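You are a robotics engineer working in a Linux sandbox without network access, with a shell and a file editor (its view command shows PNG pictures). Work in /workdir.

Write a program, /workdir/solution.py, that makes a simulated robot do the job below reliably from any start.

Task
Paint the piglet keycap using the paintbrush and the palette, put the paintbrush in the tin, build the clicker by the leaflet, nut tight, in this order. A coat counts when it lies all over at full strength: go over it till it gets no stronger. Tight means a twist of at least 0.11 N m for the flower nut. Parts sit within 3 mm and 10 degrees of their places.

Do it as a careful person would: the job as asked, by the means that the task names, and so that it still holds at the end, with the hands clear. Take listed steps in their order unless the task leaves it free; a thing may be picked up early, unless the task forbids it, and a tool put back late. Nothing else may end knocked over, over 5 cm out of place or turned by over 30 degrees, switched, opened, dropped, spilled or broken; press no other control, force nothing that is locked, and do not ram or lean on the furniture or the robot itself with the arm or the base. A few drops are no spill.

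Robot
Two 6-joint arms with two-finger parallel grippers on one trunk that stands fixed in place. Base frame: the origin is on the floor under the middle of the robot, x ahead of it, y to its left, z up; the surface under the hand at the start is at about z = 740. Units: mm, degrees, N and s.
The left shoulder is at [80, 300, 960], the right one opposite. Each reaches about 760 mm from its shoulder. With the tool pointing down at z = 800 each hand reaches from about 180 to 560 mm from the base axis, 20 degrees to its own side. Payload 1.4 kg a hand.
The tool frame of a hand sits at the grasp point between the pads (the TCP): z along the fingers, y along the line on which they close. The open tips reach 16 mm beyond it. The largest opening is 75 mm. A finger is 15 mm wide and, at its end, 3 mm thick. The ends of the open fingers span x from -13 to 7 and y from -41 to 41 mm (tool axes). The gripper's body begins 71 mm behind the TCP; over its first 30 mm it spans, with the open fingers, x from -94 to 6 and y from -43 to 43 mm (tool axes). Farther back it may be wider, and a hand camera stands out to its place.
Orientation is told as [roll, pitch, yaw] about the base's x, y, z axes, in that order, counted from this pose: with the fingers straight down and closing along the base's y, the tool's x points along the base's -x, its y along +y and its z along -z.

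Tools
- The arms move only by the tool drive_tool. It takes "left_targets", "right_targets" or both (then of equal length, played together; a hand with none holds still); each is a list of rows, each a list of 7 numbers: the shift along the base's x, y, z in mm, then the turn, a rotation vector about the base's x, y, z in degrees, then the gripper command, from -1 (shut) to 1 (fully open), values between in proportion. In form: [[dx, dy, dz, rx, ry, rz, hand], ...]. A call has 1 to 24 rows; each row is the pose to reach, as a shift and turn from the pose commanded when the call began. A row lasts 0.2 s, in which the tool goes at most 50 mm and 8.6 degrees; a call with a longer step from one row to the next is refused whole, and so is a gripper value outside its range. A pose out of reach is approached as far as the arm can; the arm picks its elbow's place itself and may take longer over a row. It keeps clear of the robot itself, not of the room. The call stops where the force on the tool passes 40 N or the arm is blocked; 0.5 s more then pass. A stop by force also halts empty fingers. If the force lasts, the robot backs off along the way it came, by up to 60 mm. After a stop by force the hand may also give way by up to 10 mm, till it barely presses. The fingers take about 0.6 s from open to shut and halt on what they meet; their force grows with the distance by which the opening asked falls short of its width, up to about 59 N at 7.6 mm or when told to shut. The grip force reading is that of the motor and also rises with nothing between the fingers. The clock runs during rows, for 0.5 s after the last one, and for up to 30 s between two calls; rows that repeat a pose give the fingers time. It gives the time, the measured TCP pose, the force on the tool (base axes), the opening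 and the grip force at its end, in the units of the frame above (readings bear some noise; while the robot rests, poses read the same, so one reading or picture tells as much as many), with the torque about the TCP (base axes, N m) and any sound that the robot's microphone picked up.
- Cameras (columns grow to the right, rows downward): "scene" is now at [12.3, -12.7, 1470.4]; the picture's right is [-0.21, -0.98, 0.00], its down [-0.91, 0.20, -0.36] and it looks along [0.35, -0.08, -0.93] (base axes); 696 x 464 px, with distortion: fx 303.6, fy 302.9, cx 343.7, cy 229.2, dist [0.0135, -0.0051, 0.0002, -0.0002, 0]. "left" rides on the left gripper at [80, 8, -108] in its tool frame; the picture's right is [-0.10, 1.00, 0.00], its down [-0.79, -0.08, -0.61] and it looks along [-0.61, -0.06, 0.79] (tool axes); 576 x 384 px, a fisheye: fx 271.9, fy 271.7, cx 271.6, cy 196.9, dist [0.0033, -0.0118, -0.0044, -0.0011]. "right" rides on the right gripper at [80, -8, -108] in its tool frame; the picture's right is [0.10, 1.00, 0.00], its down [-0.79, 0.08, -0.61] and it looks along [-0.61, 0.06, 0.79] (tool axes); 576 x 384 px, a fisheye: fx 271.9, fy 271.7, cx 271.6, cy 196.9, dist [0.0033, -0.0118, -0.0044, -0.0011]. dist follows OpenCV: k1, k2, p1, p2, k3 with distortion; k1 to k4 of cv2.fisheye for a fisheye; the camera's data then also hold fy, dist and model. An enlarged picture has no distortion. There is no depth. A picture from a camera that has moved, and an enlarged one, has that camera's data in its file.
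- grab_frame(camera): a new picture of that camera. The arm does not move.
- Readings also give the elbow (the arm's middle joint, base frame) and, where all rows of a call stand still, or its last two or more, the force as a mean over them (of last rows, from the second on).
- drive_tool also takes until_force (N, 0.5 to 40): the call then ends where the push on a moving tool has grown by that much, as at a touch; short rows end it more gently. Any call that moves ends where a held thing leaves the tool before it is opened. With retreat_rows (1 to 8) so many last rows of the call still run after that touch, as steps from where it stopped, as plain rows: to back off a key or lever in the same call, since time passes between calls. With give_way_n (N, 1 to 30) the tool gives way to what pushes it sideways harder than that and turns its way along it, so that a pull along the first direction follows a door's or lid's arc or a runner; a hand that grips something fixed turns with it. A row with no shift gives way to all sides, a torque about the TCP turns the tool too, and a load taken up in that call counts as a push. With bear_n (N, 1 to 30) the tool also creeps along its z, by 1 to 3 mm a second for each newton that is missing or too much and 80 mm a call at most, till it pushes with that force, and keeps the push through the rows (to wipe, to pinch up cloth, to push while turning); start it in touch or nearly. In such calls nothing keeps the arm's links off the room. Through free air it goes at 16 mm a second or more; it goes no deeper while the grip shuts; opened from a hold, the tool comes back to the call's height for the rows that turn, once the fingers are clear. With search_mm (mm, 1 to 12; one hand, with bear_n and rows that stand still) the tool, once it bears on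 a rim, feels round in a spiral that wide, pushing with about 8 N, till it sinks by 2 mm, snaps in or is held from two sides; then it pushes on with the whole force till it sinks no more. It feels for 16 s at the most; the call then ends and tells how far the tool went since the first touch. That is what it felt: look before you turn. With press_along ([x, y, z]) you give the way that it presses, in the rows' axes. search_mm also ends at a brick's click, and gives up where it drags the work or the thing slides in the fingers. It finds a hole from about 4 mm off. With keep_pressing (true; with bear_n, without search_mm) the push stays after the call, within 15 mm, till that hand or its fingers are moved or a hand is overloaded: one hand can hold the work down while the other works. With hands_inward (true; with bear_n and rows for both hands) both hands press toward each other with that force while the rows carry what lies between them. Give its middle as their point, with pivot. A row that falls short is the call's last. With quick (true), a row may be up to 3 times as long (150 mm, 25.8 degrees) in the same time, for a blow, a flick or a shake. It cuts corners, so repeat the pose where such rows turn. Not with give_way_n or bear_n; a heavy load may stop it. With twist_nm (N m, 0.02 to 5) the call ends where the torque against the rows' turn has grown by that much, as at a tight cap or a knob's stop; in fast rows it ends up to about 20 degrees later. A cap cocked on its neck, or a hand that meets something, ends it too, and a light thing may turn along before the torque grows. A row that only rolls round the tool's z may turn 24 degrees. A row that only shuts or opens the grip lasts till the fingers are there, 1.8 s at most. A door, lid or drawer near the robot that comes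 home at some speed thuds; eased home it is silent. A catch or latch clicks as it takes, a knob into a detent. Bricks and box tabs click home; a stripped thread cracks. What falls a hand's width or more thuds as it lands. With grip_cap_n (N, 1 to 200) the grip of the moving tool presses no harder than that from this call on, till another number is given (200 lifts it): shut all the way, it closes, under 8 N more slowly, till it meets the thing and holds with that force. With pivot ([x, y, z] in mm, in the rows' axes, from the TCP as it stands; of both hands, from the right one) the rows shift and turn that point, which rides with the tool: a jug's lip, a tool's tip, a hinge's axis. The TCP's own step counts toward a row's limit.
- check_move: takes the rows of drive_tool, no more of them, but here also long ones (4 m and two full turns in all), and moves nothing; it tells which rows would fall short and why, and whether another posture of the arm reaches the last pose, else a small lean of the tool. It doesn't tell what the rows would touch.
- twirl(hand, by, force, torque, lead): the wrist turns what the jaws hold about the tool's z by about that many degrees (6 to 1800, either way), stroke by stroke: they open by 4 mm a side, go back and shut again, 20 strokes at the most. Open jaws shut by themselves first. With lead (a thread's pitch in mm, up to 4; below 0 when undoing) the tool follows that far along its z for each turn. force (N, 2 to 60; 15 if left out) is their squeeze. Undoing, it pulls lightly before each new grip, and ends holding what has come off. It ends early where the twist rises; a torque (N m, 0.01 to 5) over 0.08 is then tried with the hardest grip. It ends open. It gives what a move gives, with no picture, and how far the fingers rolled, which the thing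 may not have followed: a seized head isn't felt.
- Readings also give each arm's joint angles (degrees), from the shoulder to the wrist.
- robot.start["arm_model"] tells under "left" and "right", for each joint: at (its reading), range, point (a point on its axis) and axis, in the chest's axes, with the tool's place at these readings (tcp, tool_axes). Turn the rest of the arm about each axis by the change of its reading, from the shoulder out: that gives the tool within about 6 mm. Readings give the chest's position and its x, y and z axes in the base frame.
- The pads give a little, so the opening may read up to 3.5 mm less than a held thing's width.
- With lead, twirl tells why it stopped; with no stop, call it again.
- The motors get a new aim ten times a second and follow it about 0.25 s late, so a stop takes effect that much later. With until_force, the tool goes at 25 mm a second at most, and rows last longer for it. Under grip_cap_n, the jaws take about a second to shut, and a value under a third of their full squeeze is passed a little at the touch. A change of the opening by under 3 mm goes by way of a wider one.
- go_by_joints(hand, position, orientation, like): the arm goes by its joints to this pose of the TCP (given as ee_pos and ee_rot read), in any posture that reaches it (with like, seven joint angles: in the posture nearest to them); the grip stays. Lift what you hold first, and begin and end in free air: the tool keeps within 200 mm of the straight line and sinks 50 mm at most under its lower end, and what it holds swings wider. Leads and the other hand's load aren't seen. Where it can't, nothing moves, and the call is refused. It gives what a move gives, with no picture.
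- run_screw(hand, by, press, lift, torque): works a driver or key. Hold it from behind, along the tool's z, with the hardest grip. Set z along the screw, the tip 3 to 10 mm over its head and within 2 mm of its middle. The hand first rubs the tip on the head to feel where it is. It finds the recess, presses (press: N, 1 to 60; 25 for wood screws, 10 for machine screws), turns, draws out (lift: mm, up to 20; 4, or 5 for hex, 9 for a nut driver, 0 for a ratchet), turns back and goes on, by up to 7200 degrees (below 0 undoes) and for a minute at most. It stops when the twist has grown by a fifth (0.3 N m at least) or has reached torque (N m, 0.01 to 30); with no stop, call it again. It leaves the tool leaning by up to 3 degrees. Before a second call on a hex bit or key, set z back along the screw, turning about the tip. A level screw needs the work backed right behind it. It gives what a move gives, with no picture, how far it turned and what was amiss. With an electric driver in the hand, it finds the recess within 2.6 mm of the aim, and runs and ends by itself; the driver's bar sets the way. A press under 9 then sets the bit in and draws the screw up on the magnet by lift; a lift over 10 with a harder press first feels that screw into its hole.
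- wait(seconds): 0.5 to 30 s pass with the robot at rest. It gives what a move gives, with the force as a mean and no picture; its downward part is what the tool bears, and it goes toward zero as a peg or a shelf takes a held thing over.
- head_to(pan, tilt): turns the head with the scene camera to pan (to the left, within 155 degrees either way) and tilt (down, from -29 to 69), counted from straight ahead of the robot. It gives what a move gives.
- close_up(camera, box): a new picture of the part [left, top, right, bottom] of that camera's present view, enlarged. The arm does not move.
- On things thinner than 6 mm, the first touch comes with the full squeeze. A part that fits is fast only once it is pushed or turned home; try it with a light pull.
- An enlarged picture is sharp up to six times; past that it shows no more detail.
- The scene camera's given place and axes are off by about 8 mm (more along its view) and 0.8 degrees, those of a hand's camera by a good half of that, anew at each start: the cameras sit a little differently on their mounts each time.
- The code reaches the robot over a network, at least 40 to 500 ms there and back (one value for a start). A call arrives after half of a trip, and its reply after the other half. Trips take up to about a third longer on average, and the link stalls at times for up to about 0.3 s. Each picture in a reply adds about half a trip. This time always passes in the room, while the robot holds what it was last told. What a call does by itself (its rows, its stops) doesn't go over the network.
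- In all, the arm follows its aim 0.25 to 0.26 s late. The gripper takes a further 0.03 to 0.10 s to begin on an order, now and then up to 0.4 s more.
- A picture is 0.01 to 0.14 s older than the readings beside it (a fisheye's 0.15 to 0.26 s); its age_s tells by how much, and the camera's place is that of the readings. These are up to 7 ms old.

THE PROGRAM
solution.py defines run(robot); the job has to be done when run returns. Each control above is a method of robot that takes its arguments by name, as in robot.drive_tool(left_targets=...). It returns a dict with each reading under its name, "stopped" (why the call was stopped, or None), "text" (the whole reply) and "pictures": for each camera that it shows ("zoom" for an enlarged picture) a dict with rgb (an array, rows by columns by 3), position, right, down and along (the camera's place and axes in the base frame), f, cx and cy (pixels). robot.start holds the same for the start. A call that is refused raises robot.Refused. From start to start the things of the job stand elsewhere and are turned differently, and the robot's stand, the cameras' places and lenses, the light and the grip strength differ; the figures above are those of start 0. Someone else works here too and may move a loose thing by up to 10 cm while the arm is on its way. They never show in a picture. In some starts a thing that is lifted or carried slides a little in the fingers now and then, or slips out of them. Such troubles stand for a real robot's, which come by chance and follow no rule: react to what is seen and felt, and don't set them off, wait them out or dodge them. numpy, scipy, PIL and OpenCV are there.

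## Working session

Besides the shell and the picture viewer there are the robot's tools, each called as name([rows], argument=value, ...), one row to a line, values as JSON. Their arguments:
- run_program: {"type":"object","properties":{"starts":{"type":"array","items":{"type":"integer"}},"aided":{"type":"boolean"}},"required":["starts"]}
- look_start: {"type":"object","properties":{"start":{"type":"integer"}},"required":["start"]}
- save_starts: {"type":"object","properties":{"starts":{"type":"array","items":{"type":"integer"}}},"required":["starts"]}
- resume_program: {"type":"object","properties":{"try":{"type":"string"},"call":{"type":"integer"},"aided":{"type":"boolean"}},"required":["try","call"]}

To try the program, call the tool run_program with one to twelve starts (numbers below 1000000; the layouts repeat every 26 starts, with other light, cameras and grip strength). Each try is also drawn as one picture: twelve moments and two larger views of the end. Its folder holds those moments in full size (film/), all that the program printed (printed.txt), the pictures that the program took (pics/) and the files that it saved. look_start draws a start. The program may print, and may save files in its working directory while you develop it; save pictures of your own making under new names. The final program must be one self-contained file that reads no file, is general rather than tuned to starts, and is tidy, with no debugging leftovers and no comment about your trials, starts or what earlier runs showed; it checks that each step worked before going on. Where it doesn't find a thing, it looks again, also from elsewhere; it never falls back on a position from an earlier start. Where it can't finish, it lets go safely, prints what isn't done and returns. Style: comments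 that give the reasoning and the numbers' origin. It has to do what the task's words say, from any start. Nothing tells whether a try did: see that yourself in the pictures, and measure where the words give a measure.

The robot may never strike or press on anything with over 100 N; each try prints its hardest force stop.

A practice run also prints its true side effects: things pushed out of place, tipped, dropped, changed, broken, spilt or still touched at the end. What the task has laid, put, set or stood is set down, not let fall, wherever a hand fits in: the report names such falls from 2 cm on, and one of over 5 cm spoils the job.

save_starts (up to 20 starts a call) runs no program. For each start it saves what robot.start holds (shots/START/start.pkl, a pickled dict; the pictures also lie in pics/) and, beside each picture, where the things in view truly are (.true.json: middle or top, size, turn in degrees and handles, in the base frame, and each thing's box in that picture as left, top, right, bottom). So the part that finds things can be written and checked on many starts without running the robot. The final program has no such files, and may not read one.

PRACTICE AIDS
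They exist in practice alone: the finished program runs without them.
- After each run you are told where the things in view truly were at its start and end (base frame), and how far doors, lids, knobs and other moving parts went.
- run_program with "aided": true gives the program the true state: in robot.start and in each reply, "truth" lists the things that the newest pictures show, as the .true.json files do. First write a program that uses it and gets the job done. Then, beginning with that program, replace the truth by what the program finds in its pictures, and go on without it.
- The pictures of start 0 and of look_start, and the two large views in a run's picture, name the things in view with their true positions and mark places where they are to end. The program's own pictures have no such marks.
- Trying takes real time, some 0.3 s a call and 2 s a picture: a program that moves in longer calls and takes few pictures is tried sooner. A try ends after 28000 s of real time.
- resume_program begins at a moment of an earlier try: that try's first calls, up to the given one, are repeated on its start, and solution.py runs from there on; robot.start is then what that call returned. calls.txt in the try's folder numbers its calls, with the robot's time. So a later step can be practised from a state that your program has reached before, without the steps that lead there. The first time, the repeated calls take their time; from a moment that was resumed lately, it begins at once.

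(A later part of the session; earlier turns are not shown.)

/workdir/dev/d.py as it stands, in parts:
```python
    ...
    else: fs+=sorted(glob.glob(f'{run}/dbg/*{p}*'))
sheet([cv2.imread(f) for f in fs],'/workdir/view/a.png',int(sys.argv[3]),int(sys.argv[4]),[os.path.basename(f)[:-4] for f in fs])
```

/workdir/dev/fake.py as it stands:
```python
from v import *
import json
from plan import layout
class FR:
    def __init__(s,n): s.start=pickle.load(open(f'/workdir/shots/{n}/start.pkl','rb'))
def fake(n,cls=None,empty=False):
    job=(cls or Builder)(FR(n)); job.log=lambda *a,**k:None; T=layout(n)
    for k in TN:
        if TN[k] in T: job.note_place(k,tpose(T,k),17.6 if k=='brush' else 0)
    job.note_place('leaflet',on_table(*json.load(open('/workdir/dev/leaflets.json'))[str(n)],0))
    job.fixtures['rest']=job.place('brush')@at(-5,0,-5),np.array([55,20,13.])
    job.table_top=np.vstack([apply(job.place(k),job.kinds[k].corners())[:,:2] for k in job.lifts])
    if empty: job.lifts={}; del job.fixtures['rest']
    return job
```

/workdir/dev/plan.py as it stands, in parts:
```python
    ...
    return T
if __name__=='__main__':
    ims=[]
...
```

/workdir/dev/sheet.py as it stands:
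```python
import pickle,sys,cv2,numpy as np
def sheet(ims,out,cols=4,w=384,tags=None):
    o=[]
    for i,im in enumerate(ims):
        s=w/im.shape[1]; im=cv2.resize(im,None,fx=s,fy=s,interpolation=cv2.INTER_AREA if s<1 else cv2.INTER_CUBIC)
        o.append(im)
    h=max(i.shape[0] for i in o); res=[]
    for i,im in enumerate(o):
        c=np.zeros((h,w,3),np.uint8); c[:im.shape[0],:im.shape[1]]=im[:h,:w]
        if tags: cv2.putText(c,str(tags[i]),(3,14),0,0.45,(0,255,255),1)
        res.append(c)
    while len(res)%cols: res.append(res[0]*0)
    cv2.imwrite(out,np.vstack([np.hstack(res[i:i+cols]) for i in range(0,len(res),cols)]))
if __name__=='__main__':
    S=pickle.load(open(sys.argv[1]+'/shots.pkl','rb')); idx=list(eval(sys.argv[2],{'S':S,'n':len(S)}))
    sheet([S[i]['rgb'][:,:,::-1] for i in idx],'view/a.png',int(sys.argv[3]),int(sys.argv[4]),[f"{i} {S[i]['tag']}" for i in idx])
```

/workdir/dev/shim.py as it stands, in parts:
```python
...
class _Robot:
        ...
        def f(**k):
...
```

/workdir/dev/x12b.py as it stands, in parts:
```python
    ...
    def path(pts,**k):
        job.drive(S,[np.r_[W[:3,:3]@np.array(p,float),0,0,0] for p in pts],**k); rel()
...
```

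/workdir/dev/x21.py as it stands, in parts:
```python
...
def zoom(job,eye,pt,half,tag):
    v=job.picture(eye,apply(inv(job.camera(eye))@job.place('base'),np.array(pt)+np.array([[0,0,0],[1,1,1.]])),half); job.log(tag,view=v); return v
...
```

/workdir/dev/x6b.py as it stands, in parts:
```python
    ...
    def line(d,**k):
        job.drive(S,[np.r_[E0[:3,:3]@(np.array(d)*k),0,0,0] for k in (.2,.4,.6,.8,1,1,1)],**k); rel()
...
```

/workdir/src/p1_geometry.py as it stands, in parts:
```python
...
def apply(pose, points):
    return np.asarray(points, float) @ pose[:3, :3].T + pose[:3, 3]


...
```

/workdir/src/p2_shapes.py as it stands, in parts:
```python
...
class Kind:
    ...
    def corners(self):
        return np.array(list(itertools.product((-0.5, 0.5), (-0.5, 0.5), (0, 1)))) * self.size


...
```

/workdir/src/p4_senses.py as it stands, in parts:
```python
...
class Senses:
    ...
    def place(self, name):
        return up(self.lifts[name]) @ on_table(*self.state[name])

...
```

```bash
cd /workdir/dev && cat v.py plan.py d.py | head -120; cat > maps.py <<'EOF'
from fake import *
def draw(job,extra=(),S=0.42):
    im=np.full((int(560*S),int(1000*S),3),255,np.uint8)
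    def px(p): return np.c_[(520-p[:,1])*S,(700-p[:,0])*S].astype(np.int32)
    cv2.polylines(im,[px(job.table_top[Delaunay(job.table_top).convex_hull].reshape(-1,3 if False else 2)[:0] if False else cv2.convexHull(job.table_top.astype(np.float32))[:,0])],True,(220,220,220))
    col={'base':(0,160,0),'cover':(0,200,220),'nut':(0,0,255),'brush':(0,0,160),'tin':(120,120,120),'palette':(200,0,200),'leaflet':(0,0,0),'piglet':(200,120,255)}
    for n,P in [(n,job.place(n)) for n in job.lifts]+list(extra):
        c=job.kinds[n].corners()[[0,2,6,4]]
        if n=='leaflet': c=np.array([[0,-210,0],[0,210,0.]])
        cv2.polylines(im,[px(apply(P,c))],True,col.get(n,(255,120,0)),1)
        if n in('base','brush','palette'): cv2.circle(im,tuple(px(apply(P,[({'base':85,'brush':97,'palette':-30}[n],0,0)]))[0].tolist()),3,col[n],-1)
    cv2.line(im,*[tuple(p.tolist()) for p in px(np.array([[155,450],[155,-450]]))],(0,0,0))
    cv2.drawMarker(im,tuple(px(np.array([[360,0]]))[0].tolist()),(0,0,0),cv2.MARKER_CROSS,6)
    return im
if __name__=='__main__':
    ims=[]
    for n in range(26):
        im=draw(fake(n),S=0.36); cv2.putText(im,str(n),(3,16),0,.6,(0,0,0),2); im[-1]=0; im[:,-1]=0; ims.append(im)
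    ims+= [ims[0]*0+255]*2
    cv2.imwrite('/workdir/view/a.png',np.vstack([np.hstack(ims[i:i+4]) for i in range(0,28,4)]))
EOF
python3 maps.py
```

```text
import sys,glob,pickle,time,os
sys.path.insert(0,'/workdir/dev')
from sheet import sheet
for f in sorted(glob.glob('/workdir/src/p*.py')): exec(compile(open(f).read(),f,'exec'))
np.set_printoptions(precision=2,suppress=True,linewidth=200)
TN={'base':'clicker base','cover':'clicker cover','nut':'flower nut','brush':'paintbrush','tin':'tin','palette':'palette','leaflet':'leaflet',**{a:a+' keycap' for a in CAPS}}
def tpose(truth,n):
    t=truth[TN[n]]; T=on_table(*t['centre'][:2],t['yaw']+(90 if n in('brush','leaflet') else 0))
    return T@at(-96,0,0) if n=='leaflet' else T
def draw(fit,sc=1):
    v=fit.view; im=cv2.resize(np.clip(v.rgb,0,255).astype(np.uint8)[:,:,::-1],None,fx=sc,fy=sc,interpolation=cv2.INTER_CUBIC)
    if hasattr(fit,'debug'):
        P,E,m=fit.debug
        for u,r in zip(v.project(apply(fit.pose,P)),m):
            cv2.circle(im,(int(((u[0]+.5)*sc-.5)*16),int(((u[1]+.5)*sc-.5)*16)),14,(0,255,0) if abs(r)<1 else (255,0,255),-1,cv2.LINE_AA,4)
    return im
def fitdims(V,mk,d,free,spread,its=5,reach=1.0):
    d=dict(d)
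    for it in range(its):
        A=np.eye(len(free))*.3;B=np.zeros(len(free)); sh=mk(d); alt=[mk({**d,k:d[k]+.02}) for k in free]; out=[]
        for v in V:
            f=Fit(v[0],sh,v[1],spread,reach,v[2] if len(v)>2 else ()); out.append(f)
            if not hasattr(f,'debug'): continue
            v[1]=f.pose; P,E,m=f.debug; allp=sh.points(); idx=[np.abs(allp-p).sum(1).argmin() for p in P]
            dr=sh.directions[np.array(idx)//12]; u=v[0].project(apply(f.pose,P)); al=unit(v[0].project(apply(f.pose,P+.05*dr))-u); n=np.c_[-al[:,1],al[:,0]]
            r,J=f.misses(P,n,E); K=np.array([(f.misses(a.points()[idx],n,E)[0]-r)/.02 if len(a.points())==len(allp) else 0*r for a in alt]).T
            s=max(.3,1.5*np.median(abs(r))); w=1/(s*s+r*r)*min(1,30/len(r))
            JJ=J.T@(J*w[:,None])+np.diag(1/np.square(spread)); JK=J.T@(K*w[:,None])
            A+=K.T@(K*w[:,None])-JK.T@np.linalg.solve(JJ,JK); B+=K.T@(w*r)-JK.T@np.linalg.solve(JJ,J.T@(w*r))
        for k,x in zip(free,-np.linalg.solve(A,B)): d[k]+=float(np.clip(x,-1.5,1.5))
    print({k:round(v,2) for k,v in d.items()},np.round([f.share for f in out],2)); return d,out
from v import *
import json
def layout(s):
    T={}
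    for f in glob.glob(f'/workdir/shots/{s}/pics/*.true.json'):
        for t in json.load(open(f))['things']:
            if 'centre' in t and 'size' in t: T[t['name']]=t
    return T
if __name__=='__main__':
    ims=[]
    for s in range(26):
        T=layout(s); im=np.full((330,520,3),255,np.uint8)
        def px(p): return (int(260-p[1]/2),int(390-p[0]/2))
        for x in range(200,701,100): cv2.line(im,px((x,500)),px((x,-500)),(225,225,225))
        for y in range(-400,401,100): cv2.line(im,px((150,y)),px((750,y)),(225,225,225) if y else (170,170,170))
        for n,t in T.items():
            sz=t['size'][:2]; P=on_table(*t['centre'][:2],t['yaw'])
            if n=='paintbrush': sz=(9,200)
            if n=='leaflet': pass
            c={'clicker base':(0,160,0),'clicker cover':(0,190,230),'flower nut':(0,0,220),'piglet keycap':(255,0,255),'paintbrush':(0,0,200),'palette':(200,120,200)}.get(n,(120,120,120))
            pts=np.array([px(apply(P,(a*sz[0]/2,b*sz[1]/2,0))) for a,b in((1,1),(1,-1),(-1,-1),(-1,1))])
            cv2.polylines(im,[pts],True,c,2)
            if n in('clicker base','clicker cover'): cv2.circle(im,px(apply(P,(85,0,0))),4,c,-1)
            if n=='paintbrush': cv2.circle(im,px(apply(P,(0,97,0))),4,c,-1)
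        ims.append(im)
    sheet(ims,'view/b.png',5,400,[str(i) for i in range(26)])
"""python3 dev/d.py RUN 'n,n,n-m' cols width : sheet of dbg pictures"""
import sys,glob,cv2,os
sys.path.insert(0,'/workdir/dev')
from sheet import sheet
run=glob.glob('/workdir/runs/'+sys.argv[1]+'*')[0]; fs=[]
for p in sys.argv[2].split(','):
    if p[0].isdigit():
        a,*b=p.split('-')
        for n in range(int(a),int(b[0] if b else a)+1): fs+=glob.glob(f'{run}/dbg/{n:03d}_*')
    else: fs+=sorted(glob.glob(f'{run}/dbg/*{p}*'))
sheet([cv2.imread(f) for f in fs],'/workdir/view/a.png',int(sys.argv[3]),int(sys.argv[4]),[os.path.basename(f)[:-4] for f in fs])
```

View /workdir/view/a.png

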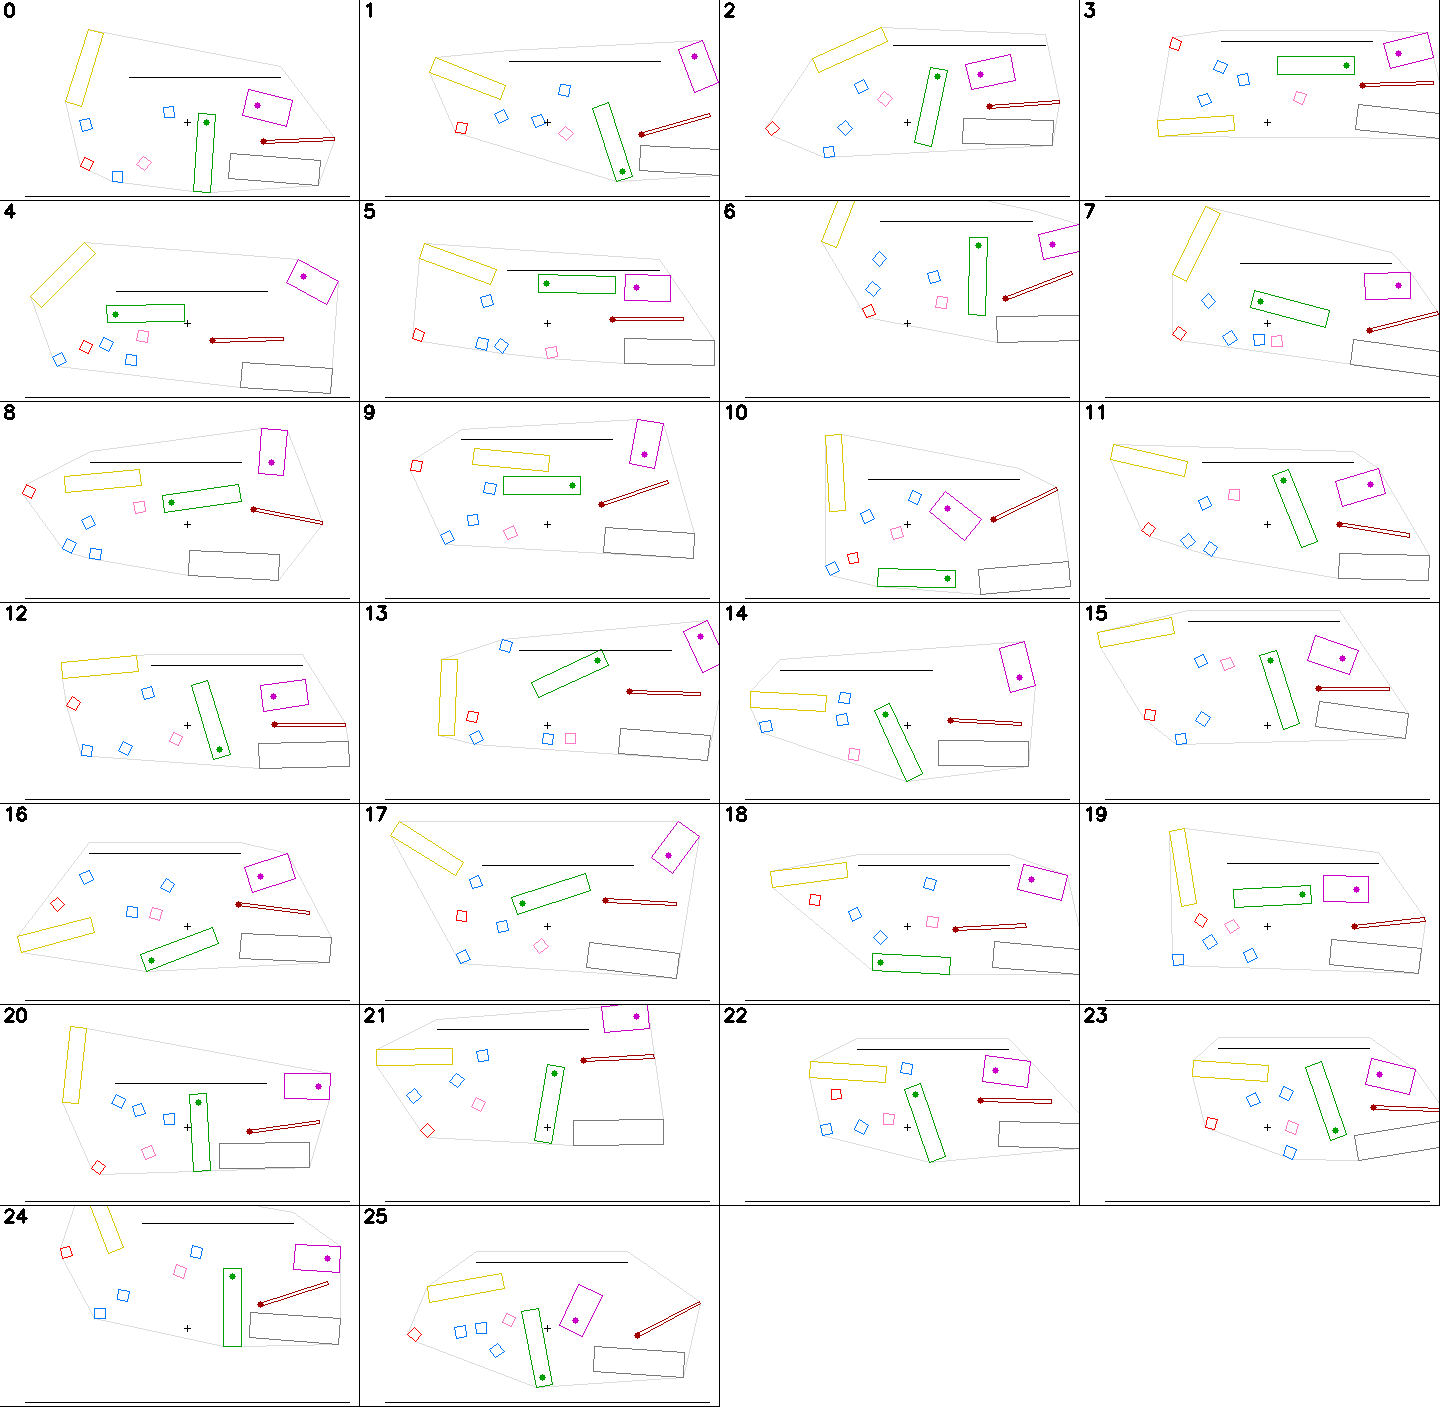

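```bash
cd /workdir && ls runs/026*/dbg runs/027*/dbg runs/028*/dbg | head -80; cat dev/x11b.py; cut -c1-200 runs/027*/log.txt | grep -v '   >' | head -60
```

```text
runs/026_start25/dbg:
001_see_left_piglet.jpg
002_see_left_piglet.jpg
003_inhand_left_piglet.jpg
004_see_right_brush.jpg
005_see_right_brush.jpg
006_inhand_right_brush.jpg
007_see_right_palette.jpg
008_dipped.jpg
009_F.jpg
010_left.jpg
011_right.jpg
012_scene.jpg
013_T.jpg
014_T.jpg
015_T.jpg
016_T.jpg
017_T.jpg
018_F.jpg

runs/027_start25/dbg:
001_F.jpg
002_F.jpg
003_tuft.jpg
004_F.jpg
005_tuft.jpg
006_F.jpg
007_tuft.jpg
008_F.jpg
009_tuft.jpg
010_F.jpg
011_tuft.jpg
012_F.jpg
013_tuft.jpg

runs/028_start25/dbg:
001_F.jpg
002_T.jpg
003_F.jpg
004_F.jpg
005_F.jpg
006_F.jpg
007_F.jpg
008_F.jpg
009_F.jpg
010_F.jpg
011_F.jpg
def experiment(robot):
    job=_restore(Hands,robot,BLOB); S='right'
    def Wl(): return job.load_pose('left')@rz(job.spin)@WALL
    W=Wl()
    def rel(): _w('TIP',apply(inv(Wl()),tip(job)),job.reading['right_force'])
    def to(x,y,z,step=4): return job.move(S,job.carrying(S,W@rz(83)@brush_at(apply(rz(-83),(x,y,z)),0,90)),step)
    def path(pts,**k):
        job.drive(S,[np.r_[W[:3,:3]@np.array(p,float),0,0,0] for p in pts],**k); rel()
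    wall(job,'F')
    for depth in (0,0,-3,-3,-6,-6):
        to(0,0,12); to(0,0,depth); rel()
        path([(0,13*np.sin(a),0) for a in np.arange(1,25)*np.pi/6])
        to(-8,0,30,10); wall(job,'F'); job.log('tuft',view=job.picture(S,apply(job.loads[S][1],[(80,0,4),(100,0,4)])))
[1 126] start
[1 126] F #1
[1 126]       [-0.15 -0.15 -0.15 -0.14 -0.15 -0.15 -0.14 -0.14 -0.14]
[1 126]       [-0.14 -0.14 -0.14 -0.14 -0.15 -0.14 -0.14 -0.14 -0.14]
[1 126]       [-0.14 -0.14 -0.14 -0.14 -0.14 -0.14 -0.14 -0.14 -0.14]
[1 126]       [-0.14 -0.14 -0.13 -0.14 -0.14 -0.14 -0.14 -0.14 -0.14]
[3 129] TIP [1.45 0.47 2.83] [-1.5, -2.9, -0.6]
[4 135] TIP [ 2.24 -0.54  2.67] [2.7, 1.5, -3.2]
[6 137] F #2
[6 137]       [-0.13 -0.13 -0.11 -0.11 -0.1  -0.11 -0.11 -0.12 -0.11]
[6 137]       [-0.13 -0.13 -0.11 -0.11 -0.1  -0.11 -0.11 -0.12 -0.12]
[6 137]       [-0.13 -0.13 -0.11 -0.11 -0.1  -0.11 -0.11 -0.13 -0.12]
[6 137]       [-0.12 -0.12 -0.1  -0.1  -0.09 -0.09 -0.1  -0.12 -0.12]
[7 137] tuft #3
[9 141] TIP [1.03 1.59 3.34] [-1.0, -0.9, 0.0]
[10 146] TIP [ 2.9  -0.97  2.77] [2.0, 0.5, -1.3]
[12 148] F #4
[12 148]       [-0.11 -0.11 -0.09 -0.08 -0.08 -0.1  -0.1  -0.11 -0.11]
[12 148]       [-0.11 -0.11 -0.09 -0.09 -0.09 -0.1  -0.1  -0.11 -0.11]
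[12 148]       [-0.12 -0.12 -0.1  -0.1  -0.1  -0.1  -0.1  -0.12 -0.11]
[12 148]       [-0.11 -0.11 -0.09 -0.09 -0.08 -0.09 -0.09 -0.11 -0.11]
[13 148] tuft #5
[15 153] TIP [0.45 2.57 2.34] [0.0, -3.2, -0.4]
[16 158] TIP [ 3.74 -1.92  2.14] [1.1, -0.4, -1.1]
[18 160] F #6
[18 160]       [-0.11 -0.1  -0.02  0.02 -0.01 -0.06 -0.07 -0.09 -0.09]
[18 160]       [-0.11 -0.1  -0.05 -0.01 -0.03 -0.07 -0.08 -0.1  -0.09]
[18 160]       [-0.1  -0.11 -0.08 -0.07 -0.07 -0.09 -0.09 -0.11 -0.1 ]
[18 160]       [-0.09 -0.1  -0.06 -0.05 -0.05 -0.07 -0.07 -0.1  -0.09]
[19 160] tuft #7
[21 164] TIP [0.02 1.26 2.29] [-0.2, -3.7, 0.5]
[22 170] TIP [ 3.05 -3.39  2.29] [4.2, 1.1, -1.3]
[24 172] F #8
[24 172]       [-0.1  -0.09 -0.02  0.02  0.03  0.03 -0.01 -0.08 -0.07]
[24 172]       [-0.1  -0.1  -0.03  0.    0.01 -0.02 -0.04 -0.09 -0.08]
[24 172]       [-0.1  -0.11 -0.03 -0.01 -0.03 -0.07 -0.08 -0.11 -0.1 ]
[24 172]       [-0.09 -0.09 -0.    0.05  0.   -0.05 -0.06 -0.1  -0.09]
[25 172] tuft #9
[27 176] TIP [-3.59  1.97 -2.45] [-0.2, -2.2, -1.2]
[28 182] TIP [-3.89  0.7  -4.5 ] [1.1, -0.5, -2.3]
[30 184] F #10
[30 184]       [-0.1  -0.1  -0.03  0.02  0.02  0.03 -0.02 -0.08 -0.08]
[30 184]       [-0.1  -0.1  -0.03 -0.    0.   -0.02 -0.05 -0.09 -0.09]
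[30 184]       [-0.11 -0.11 -0.04 -0.01 -0.03 -0.07 -0.08 -0.11 -0.1 ]
[30 184]       [-0.09 -0.1  -0.01  0.05  0.   -0.06 -0.07 -0.1  -0.1 ]
[31 184] tuft #11
[33 188] TIP [-0.08  1.52  1.99] [-1.0, -3.2, 0.4]
[34 194] TIP [ 2.9  -3.03  1.8 ] [0.6, 1.0, -1.0]
[36 196] F #12
[36 196]       [-0.1  -0.1  -0.03  0.01  0.02  0.03  0.   -0.01  0.  ]
[36 196]       [-0.1  -0.1  -0.04 -0.    0.   -0.02 -0.03 -0.05 -0.05]
[36 196]       [-0.1  -0.1  -0.04 -0.01 -0.03 -0.07 -0.08 -0.11 -0.1 ]
[36 196]       [-0.08 -0.08 -0.    0.05 -0.   -0.05 -0.07 -0.1  -0.1 ]
[37 196] tuft #13
[37 196] END real 65.82
```

```bash
cd /workdir && python3 dev/d.py 026 '6-13' 4 400; cut -c1-220 runs/028*/log.txt | grep -v '   >' | head -40
```

```text
[1 126] start
[1 126] F [0 0 0 0] [0 0 0 0] #1
[5 132] TIP [ 2.8  -9.39 14.39] [-0.1, -0.7, 0.6] [0.0, 0.2, 0.1]
[6 134] TIP [-0.01 -9.16  2.17] [-1.2, -2.4, 0.9] [-0.2, 0.8, 0.1]
[7 134] T [58 21  3  2] [24 11 10  1] #2
[10 143] F [24 -5 -7 -4] [-10  -9  -7  -6] #3
[14 149] TIP [ 0.67 -0.21 13.99] [-0.8, -1.5, -0.1] [-0.1, -0.1, -0.4]
[15 154] TIP [ 6.49 -0.23 26.84] [1.2, 2.0, -0.9] [0.2, 0.5, 0.3]
[16 154] F [27 43 29 27] [-6 -6 -2 -2] #4
[20 160] TIP [-0.26 -0.44 14.24] [-0.5, -1.3, -0.5] [-0.2, 0.4, -0.4]
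[21 165] TIP [ 5.13 -1.38 27.96] [0.9, 1.6, -0.1] [-0.1, -0.9, -0.9]
[22 165] F [47 48 51 46] [-1  0  3  4] #5
[26 172] TIP [-0.99  0.14 13.85] [0.0, -1.9, 0.1] [-0.5, -0.1, 0.4]
[27 176] TIP [ 4.08 -0.03 27.  ] [0.4, 0.5, -0.5] [0.5, 0.8, 0.4]
[28 176] F [65 68 53 49] [2 5 5 7] #6
[32 183] TIP [ 0.19  0.2  13.31] [-0.3, -0.7, 0.1] [-0.8, 0.6, 0.1]
[33 188] TIP [ 3.51 -1.69 28.61] [1.7, 1.1, 0.2] [-0.5, 0.3, 0.7]
[34 188] F [63 83 67 63] [0 2 4 5] #7
[38 194] TIP [ 1.61 -0.19 14.09] [-0.2, -1.4, 0.8] [-0.2, 0.6, -0.4]
[39 199] TIP [ 4.21  1.13 27.61] [1.5, 1.9, -0.6] [0.3, -0.5, 0.0]
[40 199] F [ 80 171  86  80] [0 2 4 5] #8
[44 205] TIP [-0.28  0.6  13.73] [-1.0, -1.5, 0.1] [-0.2, -0.3, 0.4]
[45 210] TIP [ 3.33 -0.7  26.83] [2.5, 2.9, -2.1] [0.3, 0.9, 0.1]
[46 210] F [ 69 160 167  68] [-10  -8  -7  -4] #9
[50 216] TIP [-0.83 -0.36 13.88] [-0.2, -2.3, -0.9] [-0.6, 0.8, -0.5]
[51 221] TIP [ 4.26 -1.34 27.91] [1.8, 1.1, 0.6] [-0.3, -0.2, 0.1]
[52 221] F [170 173 179 159] [1 3 5 7] #10
[56 228] TIP [-2.93  0.1  13.86] [-0.1, -0.8, -0.1] [-0.6, -0.2, 0.0]
[57 232] TIP [ 0.62 -0.2  25.97] [1.6, 1.3, -0.2] [0.3, 0.1, 0.2]
[58 232] F [169 171 177 158] [1 2 3 5] #11
[58 232] END real 92.89
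```

View /workdir/view/a.png

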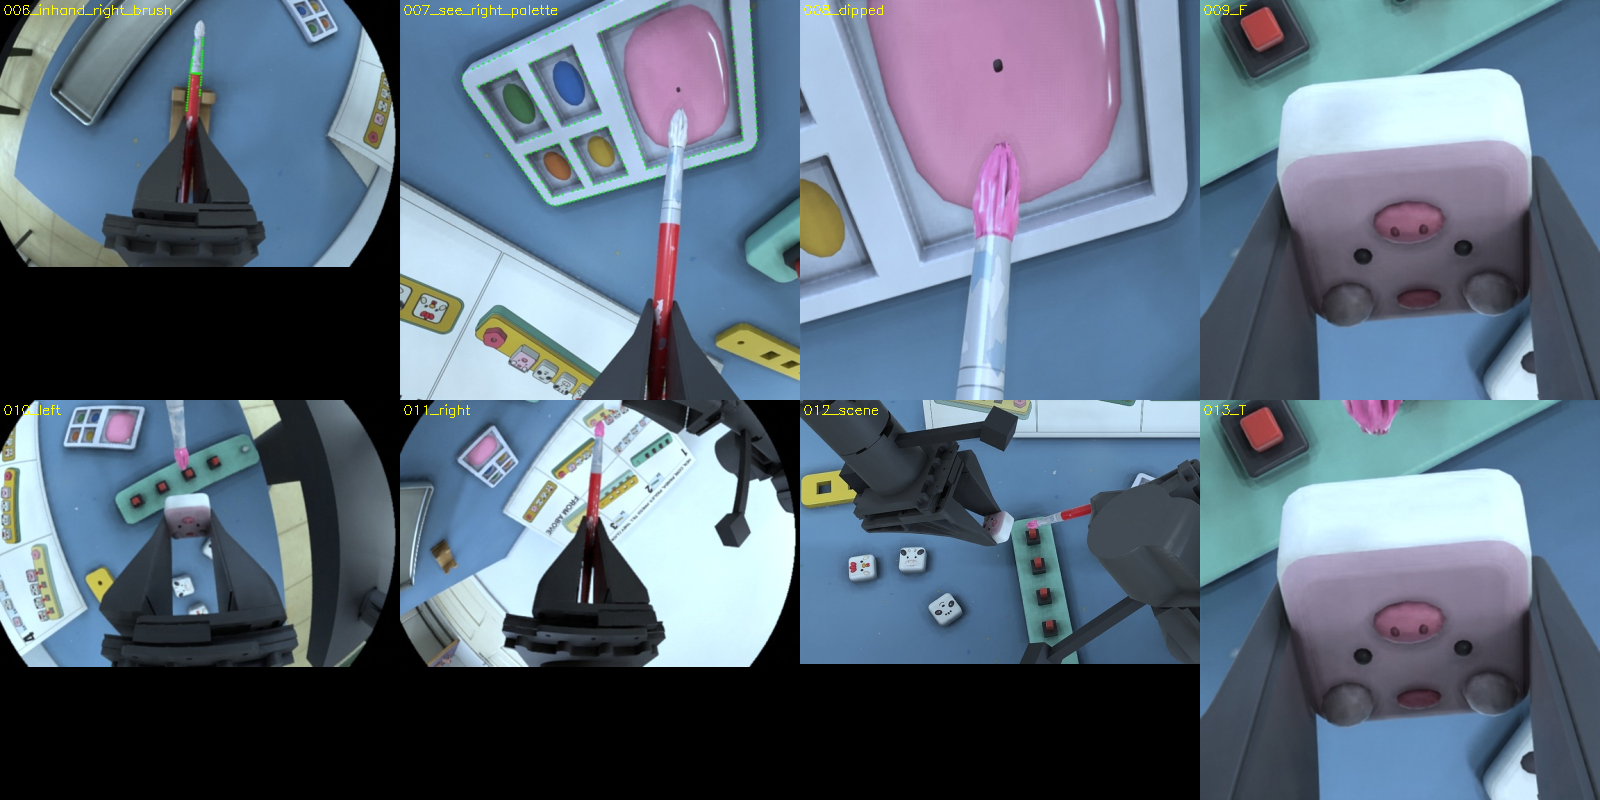

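```bash
cd /workdir && python3 - <<'EOF'
import sys,glob,cv2
sys.path.insert(0,'dev')
from sheet import sheet
fs=sorted(glob.glob('runs/026*/dbg/01[4-7]*'))+glob.glob('runs/028*/dbg/002*')+glob.glob('runs/028*/dbg/011*')+glob.glob('runs/027*/dbg/013*')+glob.glob('runs/027*/dbg/012*')
sheet([cv2.imread(f) for f in fs],'view/a.png',4,380,[f[5:8]+f[-12:] for f in fs])
p=sorted(glob.glob('runs/028*/pics/*zoom.png')); im=cv2.imread(p[0]); print(im.shape, im[100:130,150:250].reshape(-1,3).mean(0), im.max())
EOF
cut -c1-200 runs/026*/log.txt | sed -n '28,75p'
```

```text
(460, 696, 3) [55.64633333 54.22233333 56.7       ] 255
[25 94]    > drive r 7 [0.0, 0.0, 35.0, 0.0, 0.0, 0.0, -1.0]  => [376.0, -330.8, 799.1] [2.4, 28.3, -62.8] F [-3.9, 3.9, 0.3] T [-0.04, -0.07, -0.08] w 7.80 55.40 
[26 94] in hand right brush 0.80 53 [ 0.7   0.4   0.49 -0.18 -0.94 -0.1 ] [0.26 0.27 1.65 2.96 1.95 0.21] [ 10.39  -0.4   -3.96 -42.1   -0.32 174.95] #6
[26 94] route right 0 50 1.00 
[27 99]    > drive r 22 [44.9, 289.0, 51.4, -12.9, -59.0, 94.2, -1.0]  => [420.1, -42.9, 849.9] [2.3, -24.4, 39.1] F [2.6, 0.8, 0.5] T [-0.01, 0.01, -0.01] w 7.80 55.70 
[28 100]    > drive r 1 [0.0, 0.0, 0.0, 0.0, 0.0, 0.0, -1.0]  => [420.1, -42.9, 849.9] [2.3, -24.4, 39.1] F [2.0, 2.1, 0.2] T [0.04, 0.04, -0.02] w 7.80 56.20 
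[29 100] see right palette share 0.91 seen 0.88 chi 1 [ 0.02 -1.26  0.95 -0.16  0.03  0.06] [0.11 0.12 0.29 0.23 0.22 0.13] #7
[30 102]    > drive r 7 [1.9, 3.1, -14.3, 0.3, -0.8, 0.3, -1.0]  => [423.5, -39.1, 841.8] [1.8, -26.0, 39.9] F [-5.5, -3.4, 0.3] T [0.05, -0.01, 0.03] w 7.80 56.10 
[31 104]    > drive r 7 [-1.5, -0.7, -6.2, -0.4, 0.7, -0.3, -1.0]  => [423.0, -40.4, 837.1] [1.9, -25.3, 39.8] F [0.1, -0.3, 0.9] T [-0.02, 0.04, 0.0] w 7.80 56.20 
[32 106]    > drive r 7 [-0.9, 0.6, -17.4, -0.0, 0.1, -0.3, -1.0]  => [422.4, -39.1, 822.7] [1.6, -25.3, 39.6] F [0.0, -1.0, 4.3] T [-0.13, 0.18, 0.08] w 7.80 55.60 
[32 106] tip [378.69 -81.73 746.99]
[33 110]    > drive r 13 [-0.0, 0.0, 0.0, 0.0, 0.0, 0.0, -1.0]  => [422.3, -39.5, 822.9] [1.8, -25.7, 39.4] F [-2.5, -2.6, 3.6] T [-0.12, 0.1, 0.03] w 7.80 55.70 
[34 111]    > drive r 5 [0.0, 0.0, 45.0, 0.0, 0.0, 0.0, -1.0]  => [420.5, -40.6, 857.3] [1.9, -24.6, 39.4] F [0.5, -0.5, -0.9] T [-0.01, 0.0, 0.01] w 7.80 56.40 
[35 111] dipped #8
[35 111] route left 0 0 33.66 
[36 113]    > drive l 5 [0.3, -117.5, -2.6, -0.3, 0.2, 0.1, -1.0]  => [332.9, 83.1, 894.1] [8.9, 26.4, 84.3] F [2.0, -0.6, -2.0] T [0.0, -0.05, -0.01] w 28.10 55.90 
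[37 115]    > drive l 7 [0.9, -2.9, -1.6, -0.0, 0.1, 0.3, -1.0]  => [335.2, 78.7, 893.7] [8.4, 26.6, 84.5] F [-0.2, 1.0, 0.3] T [0.03, -0.04, 0.01] w 28.10 56.20 
[38 117]    > drive l 7 [-1.4, 1.5, -1.2, 0.2, 0.5, -0.2, -1.0]  => [333.8, 79.4, 893.0] [9.2, 26.4, 84.8] F [-0.2, -0.2, 0.3] T [0.07, -0.01, -0.03] w 28.10 55.70 
[38 117] route right 0 130 7.18 
[39 122]    > drive r 22 [-115.5, -7.4, 129.5, 56.1, -12.4, -74.6, -1.0]  => [306.1, -47.1, 988.4] [60.0, -23.6, -66.8] F [0.7, 0.7, -0.4] T [0.0, 0.01, 0.03] w 7.80 55.90 
[40 124]    > drive r 2 [0.0, 0.0, -4.6, 0.0, 0.0, 0.0, -1.0]  => [305.1, -48.3, 984.3] [60.0, -23.5, -67.1] F [0.7, -3.0, -1.4] T [0.05, -0.01, 0.07] w 7.80 55.60 
[41 125]    > drive r 4 [3.0, 24.3, -19.6, 0.4, -0.1, 0.2, -1.0]  => [307.6, -24.6, 962.7] [59.9, -23.7, -67.0] F [-0.4, -0.9, -0.6] T [-0.01, 0.04, 0.0] w 7.80 56.60 
[42 125] F #9
[43 125] left #10
[44 125] right #11
[45 125] scene #12
[45 125] KEEP wall call 45
[46 127]    > drive r 5 [1.3, 6.9, -2.7, 0.6, -0.1, 0.1, -1.0]  => [310.5, -15.9, 963.3] [61.1, -22.8, -67.3] F [0.9, -0.5, 0.3] T [0.0, 0.03, -0.01] w 7.80 56.00 
[46 127] TIP [ 5.24 -1.27 12.35]
[47 127] T #13
[48 129]    > drive r 4 [-1.2, 1.4, -5.6, -0.6, 0.6, -0.1, -1.0]  => [308.8, -15.1, 957.2] [60.0, -23.1, -66.8] F [0.6, -1.1, -0.1] T [0.01, -0.02, 0.02] w 7.80 56.40 
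[48 129] TIP [-0.79  0.43  8.37]
[49 129] T #14
[50 131]    > drive r 4 [0.8, 3.0, -1.3, 0.0, -0.2, -0.2, -1.0]  => [310.0, -12.7, 956.3] [60.2, -23.2, -67.1] F [0.3, -1.0, 0.8] T [-0.03, 0.05, 0.03] w 7.80 55.70 
[50 131] TIP [ 0.27 -0.78  5.86]
[51 131] T #15
[52 132]    > drive r 4 [-0.1, 3.0, -2.2, 0.1, 0.0, 0.1, -1.0]  => [309.0, -10.9, 952.9] [60.0, -23.4, -67.1] F [-0.5, -1.7, 0.5] T [-0.01, 0.04, 0.02] w 7.80 56.20 
[52 132] TIP [-1.9   0.06  2.87]
[53 132] T #16
[54 134]    > drive r 4 [1.2, 2.8, 0.0, 0.3, -0.1, 0.1, -1.0]  => [309.5, -9.7, 951.9] [59.9, -23.6, -67.2] F [-1.1, -2.1, -0.4] T [-0.03, 0.0, 0.07] w 7.80 55.90 
[54 134] TIP [-1.86  0.16  2.69]
[55 134] T #17
[56 136]    > drive r 4 [7.6, -21.0, 14.1, 0.5, -0.3, 0.3, -1.0]  => [319.2, -25.2, 969.3] [61.2, -22.4, -67.3] F [0.9, 1.9, 0.0] T [0.02, -0.01, -0.04] w 7.80 55.90 
[57 136] F #18
[57 136] END real 71.18
```

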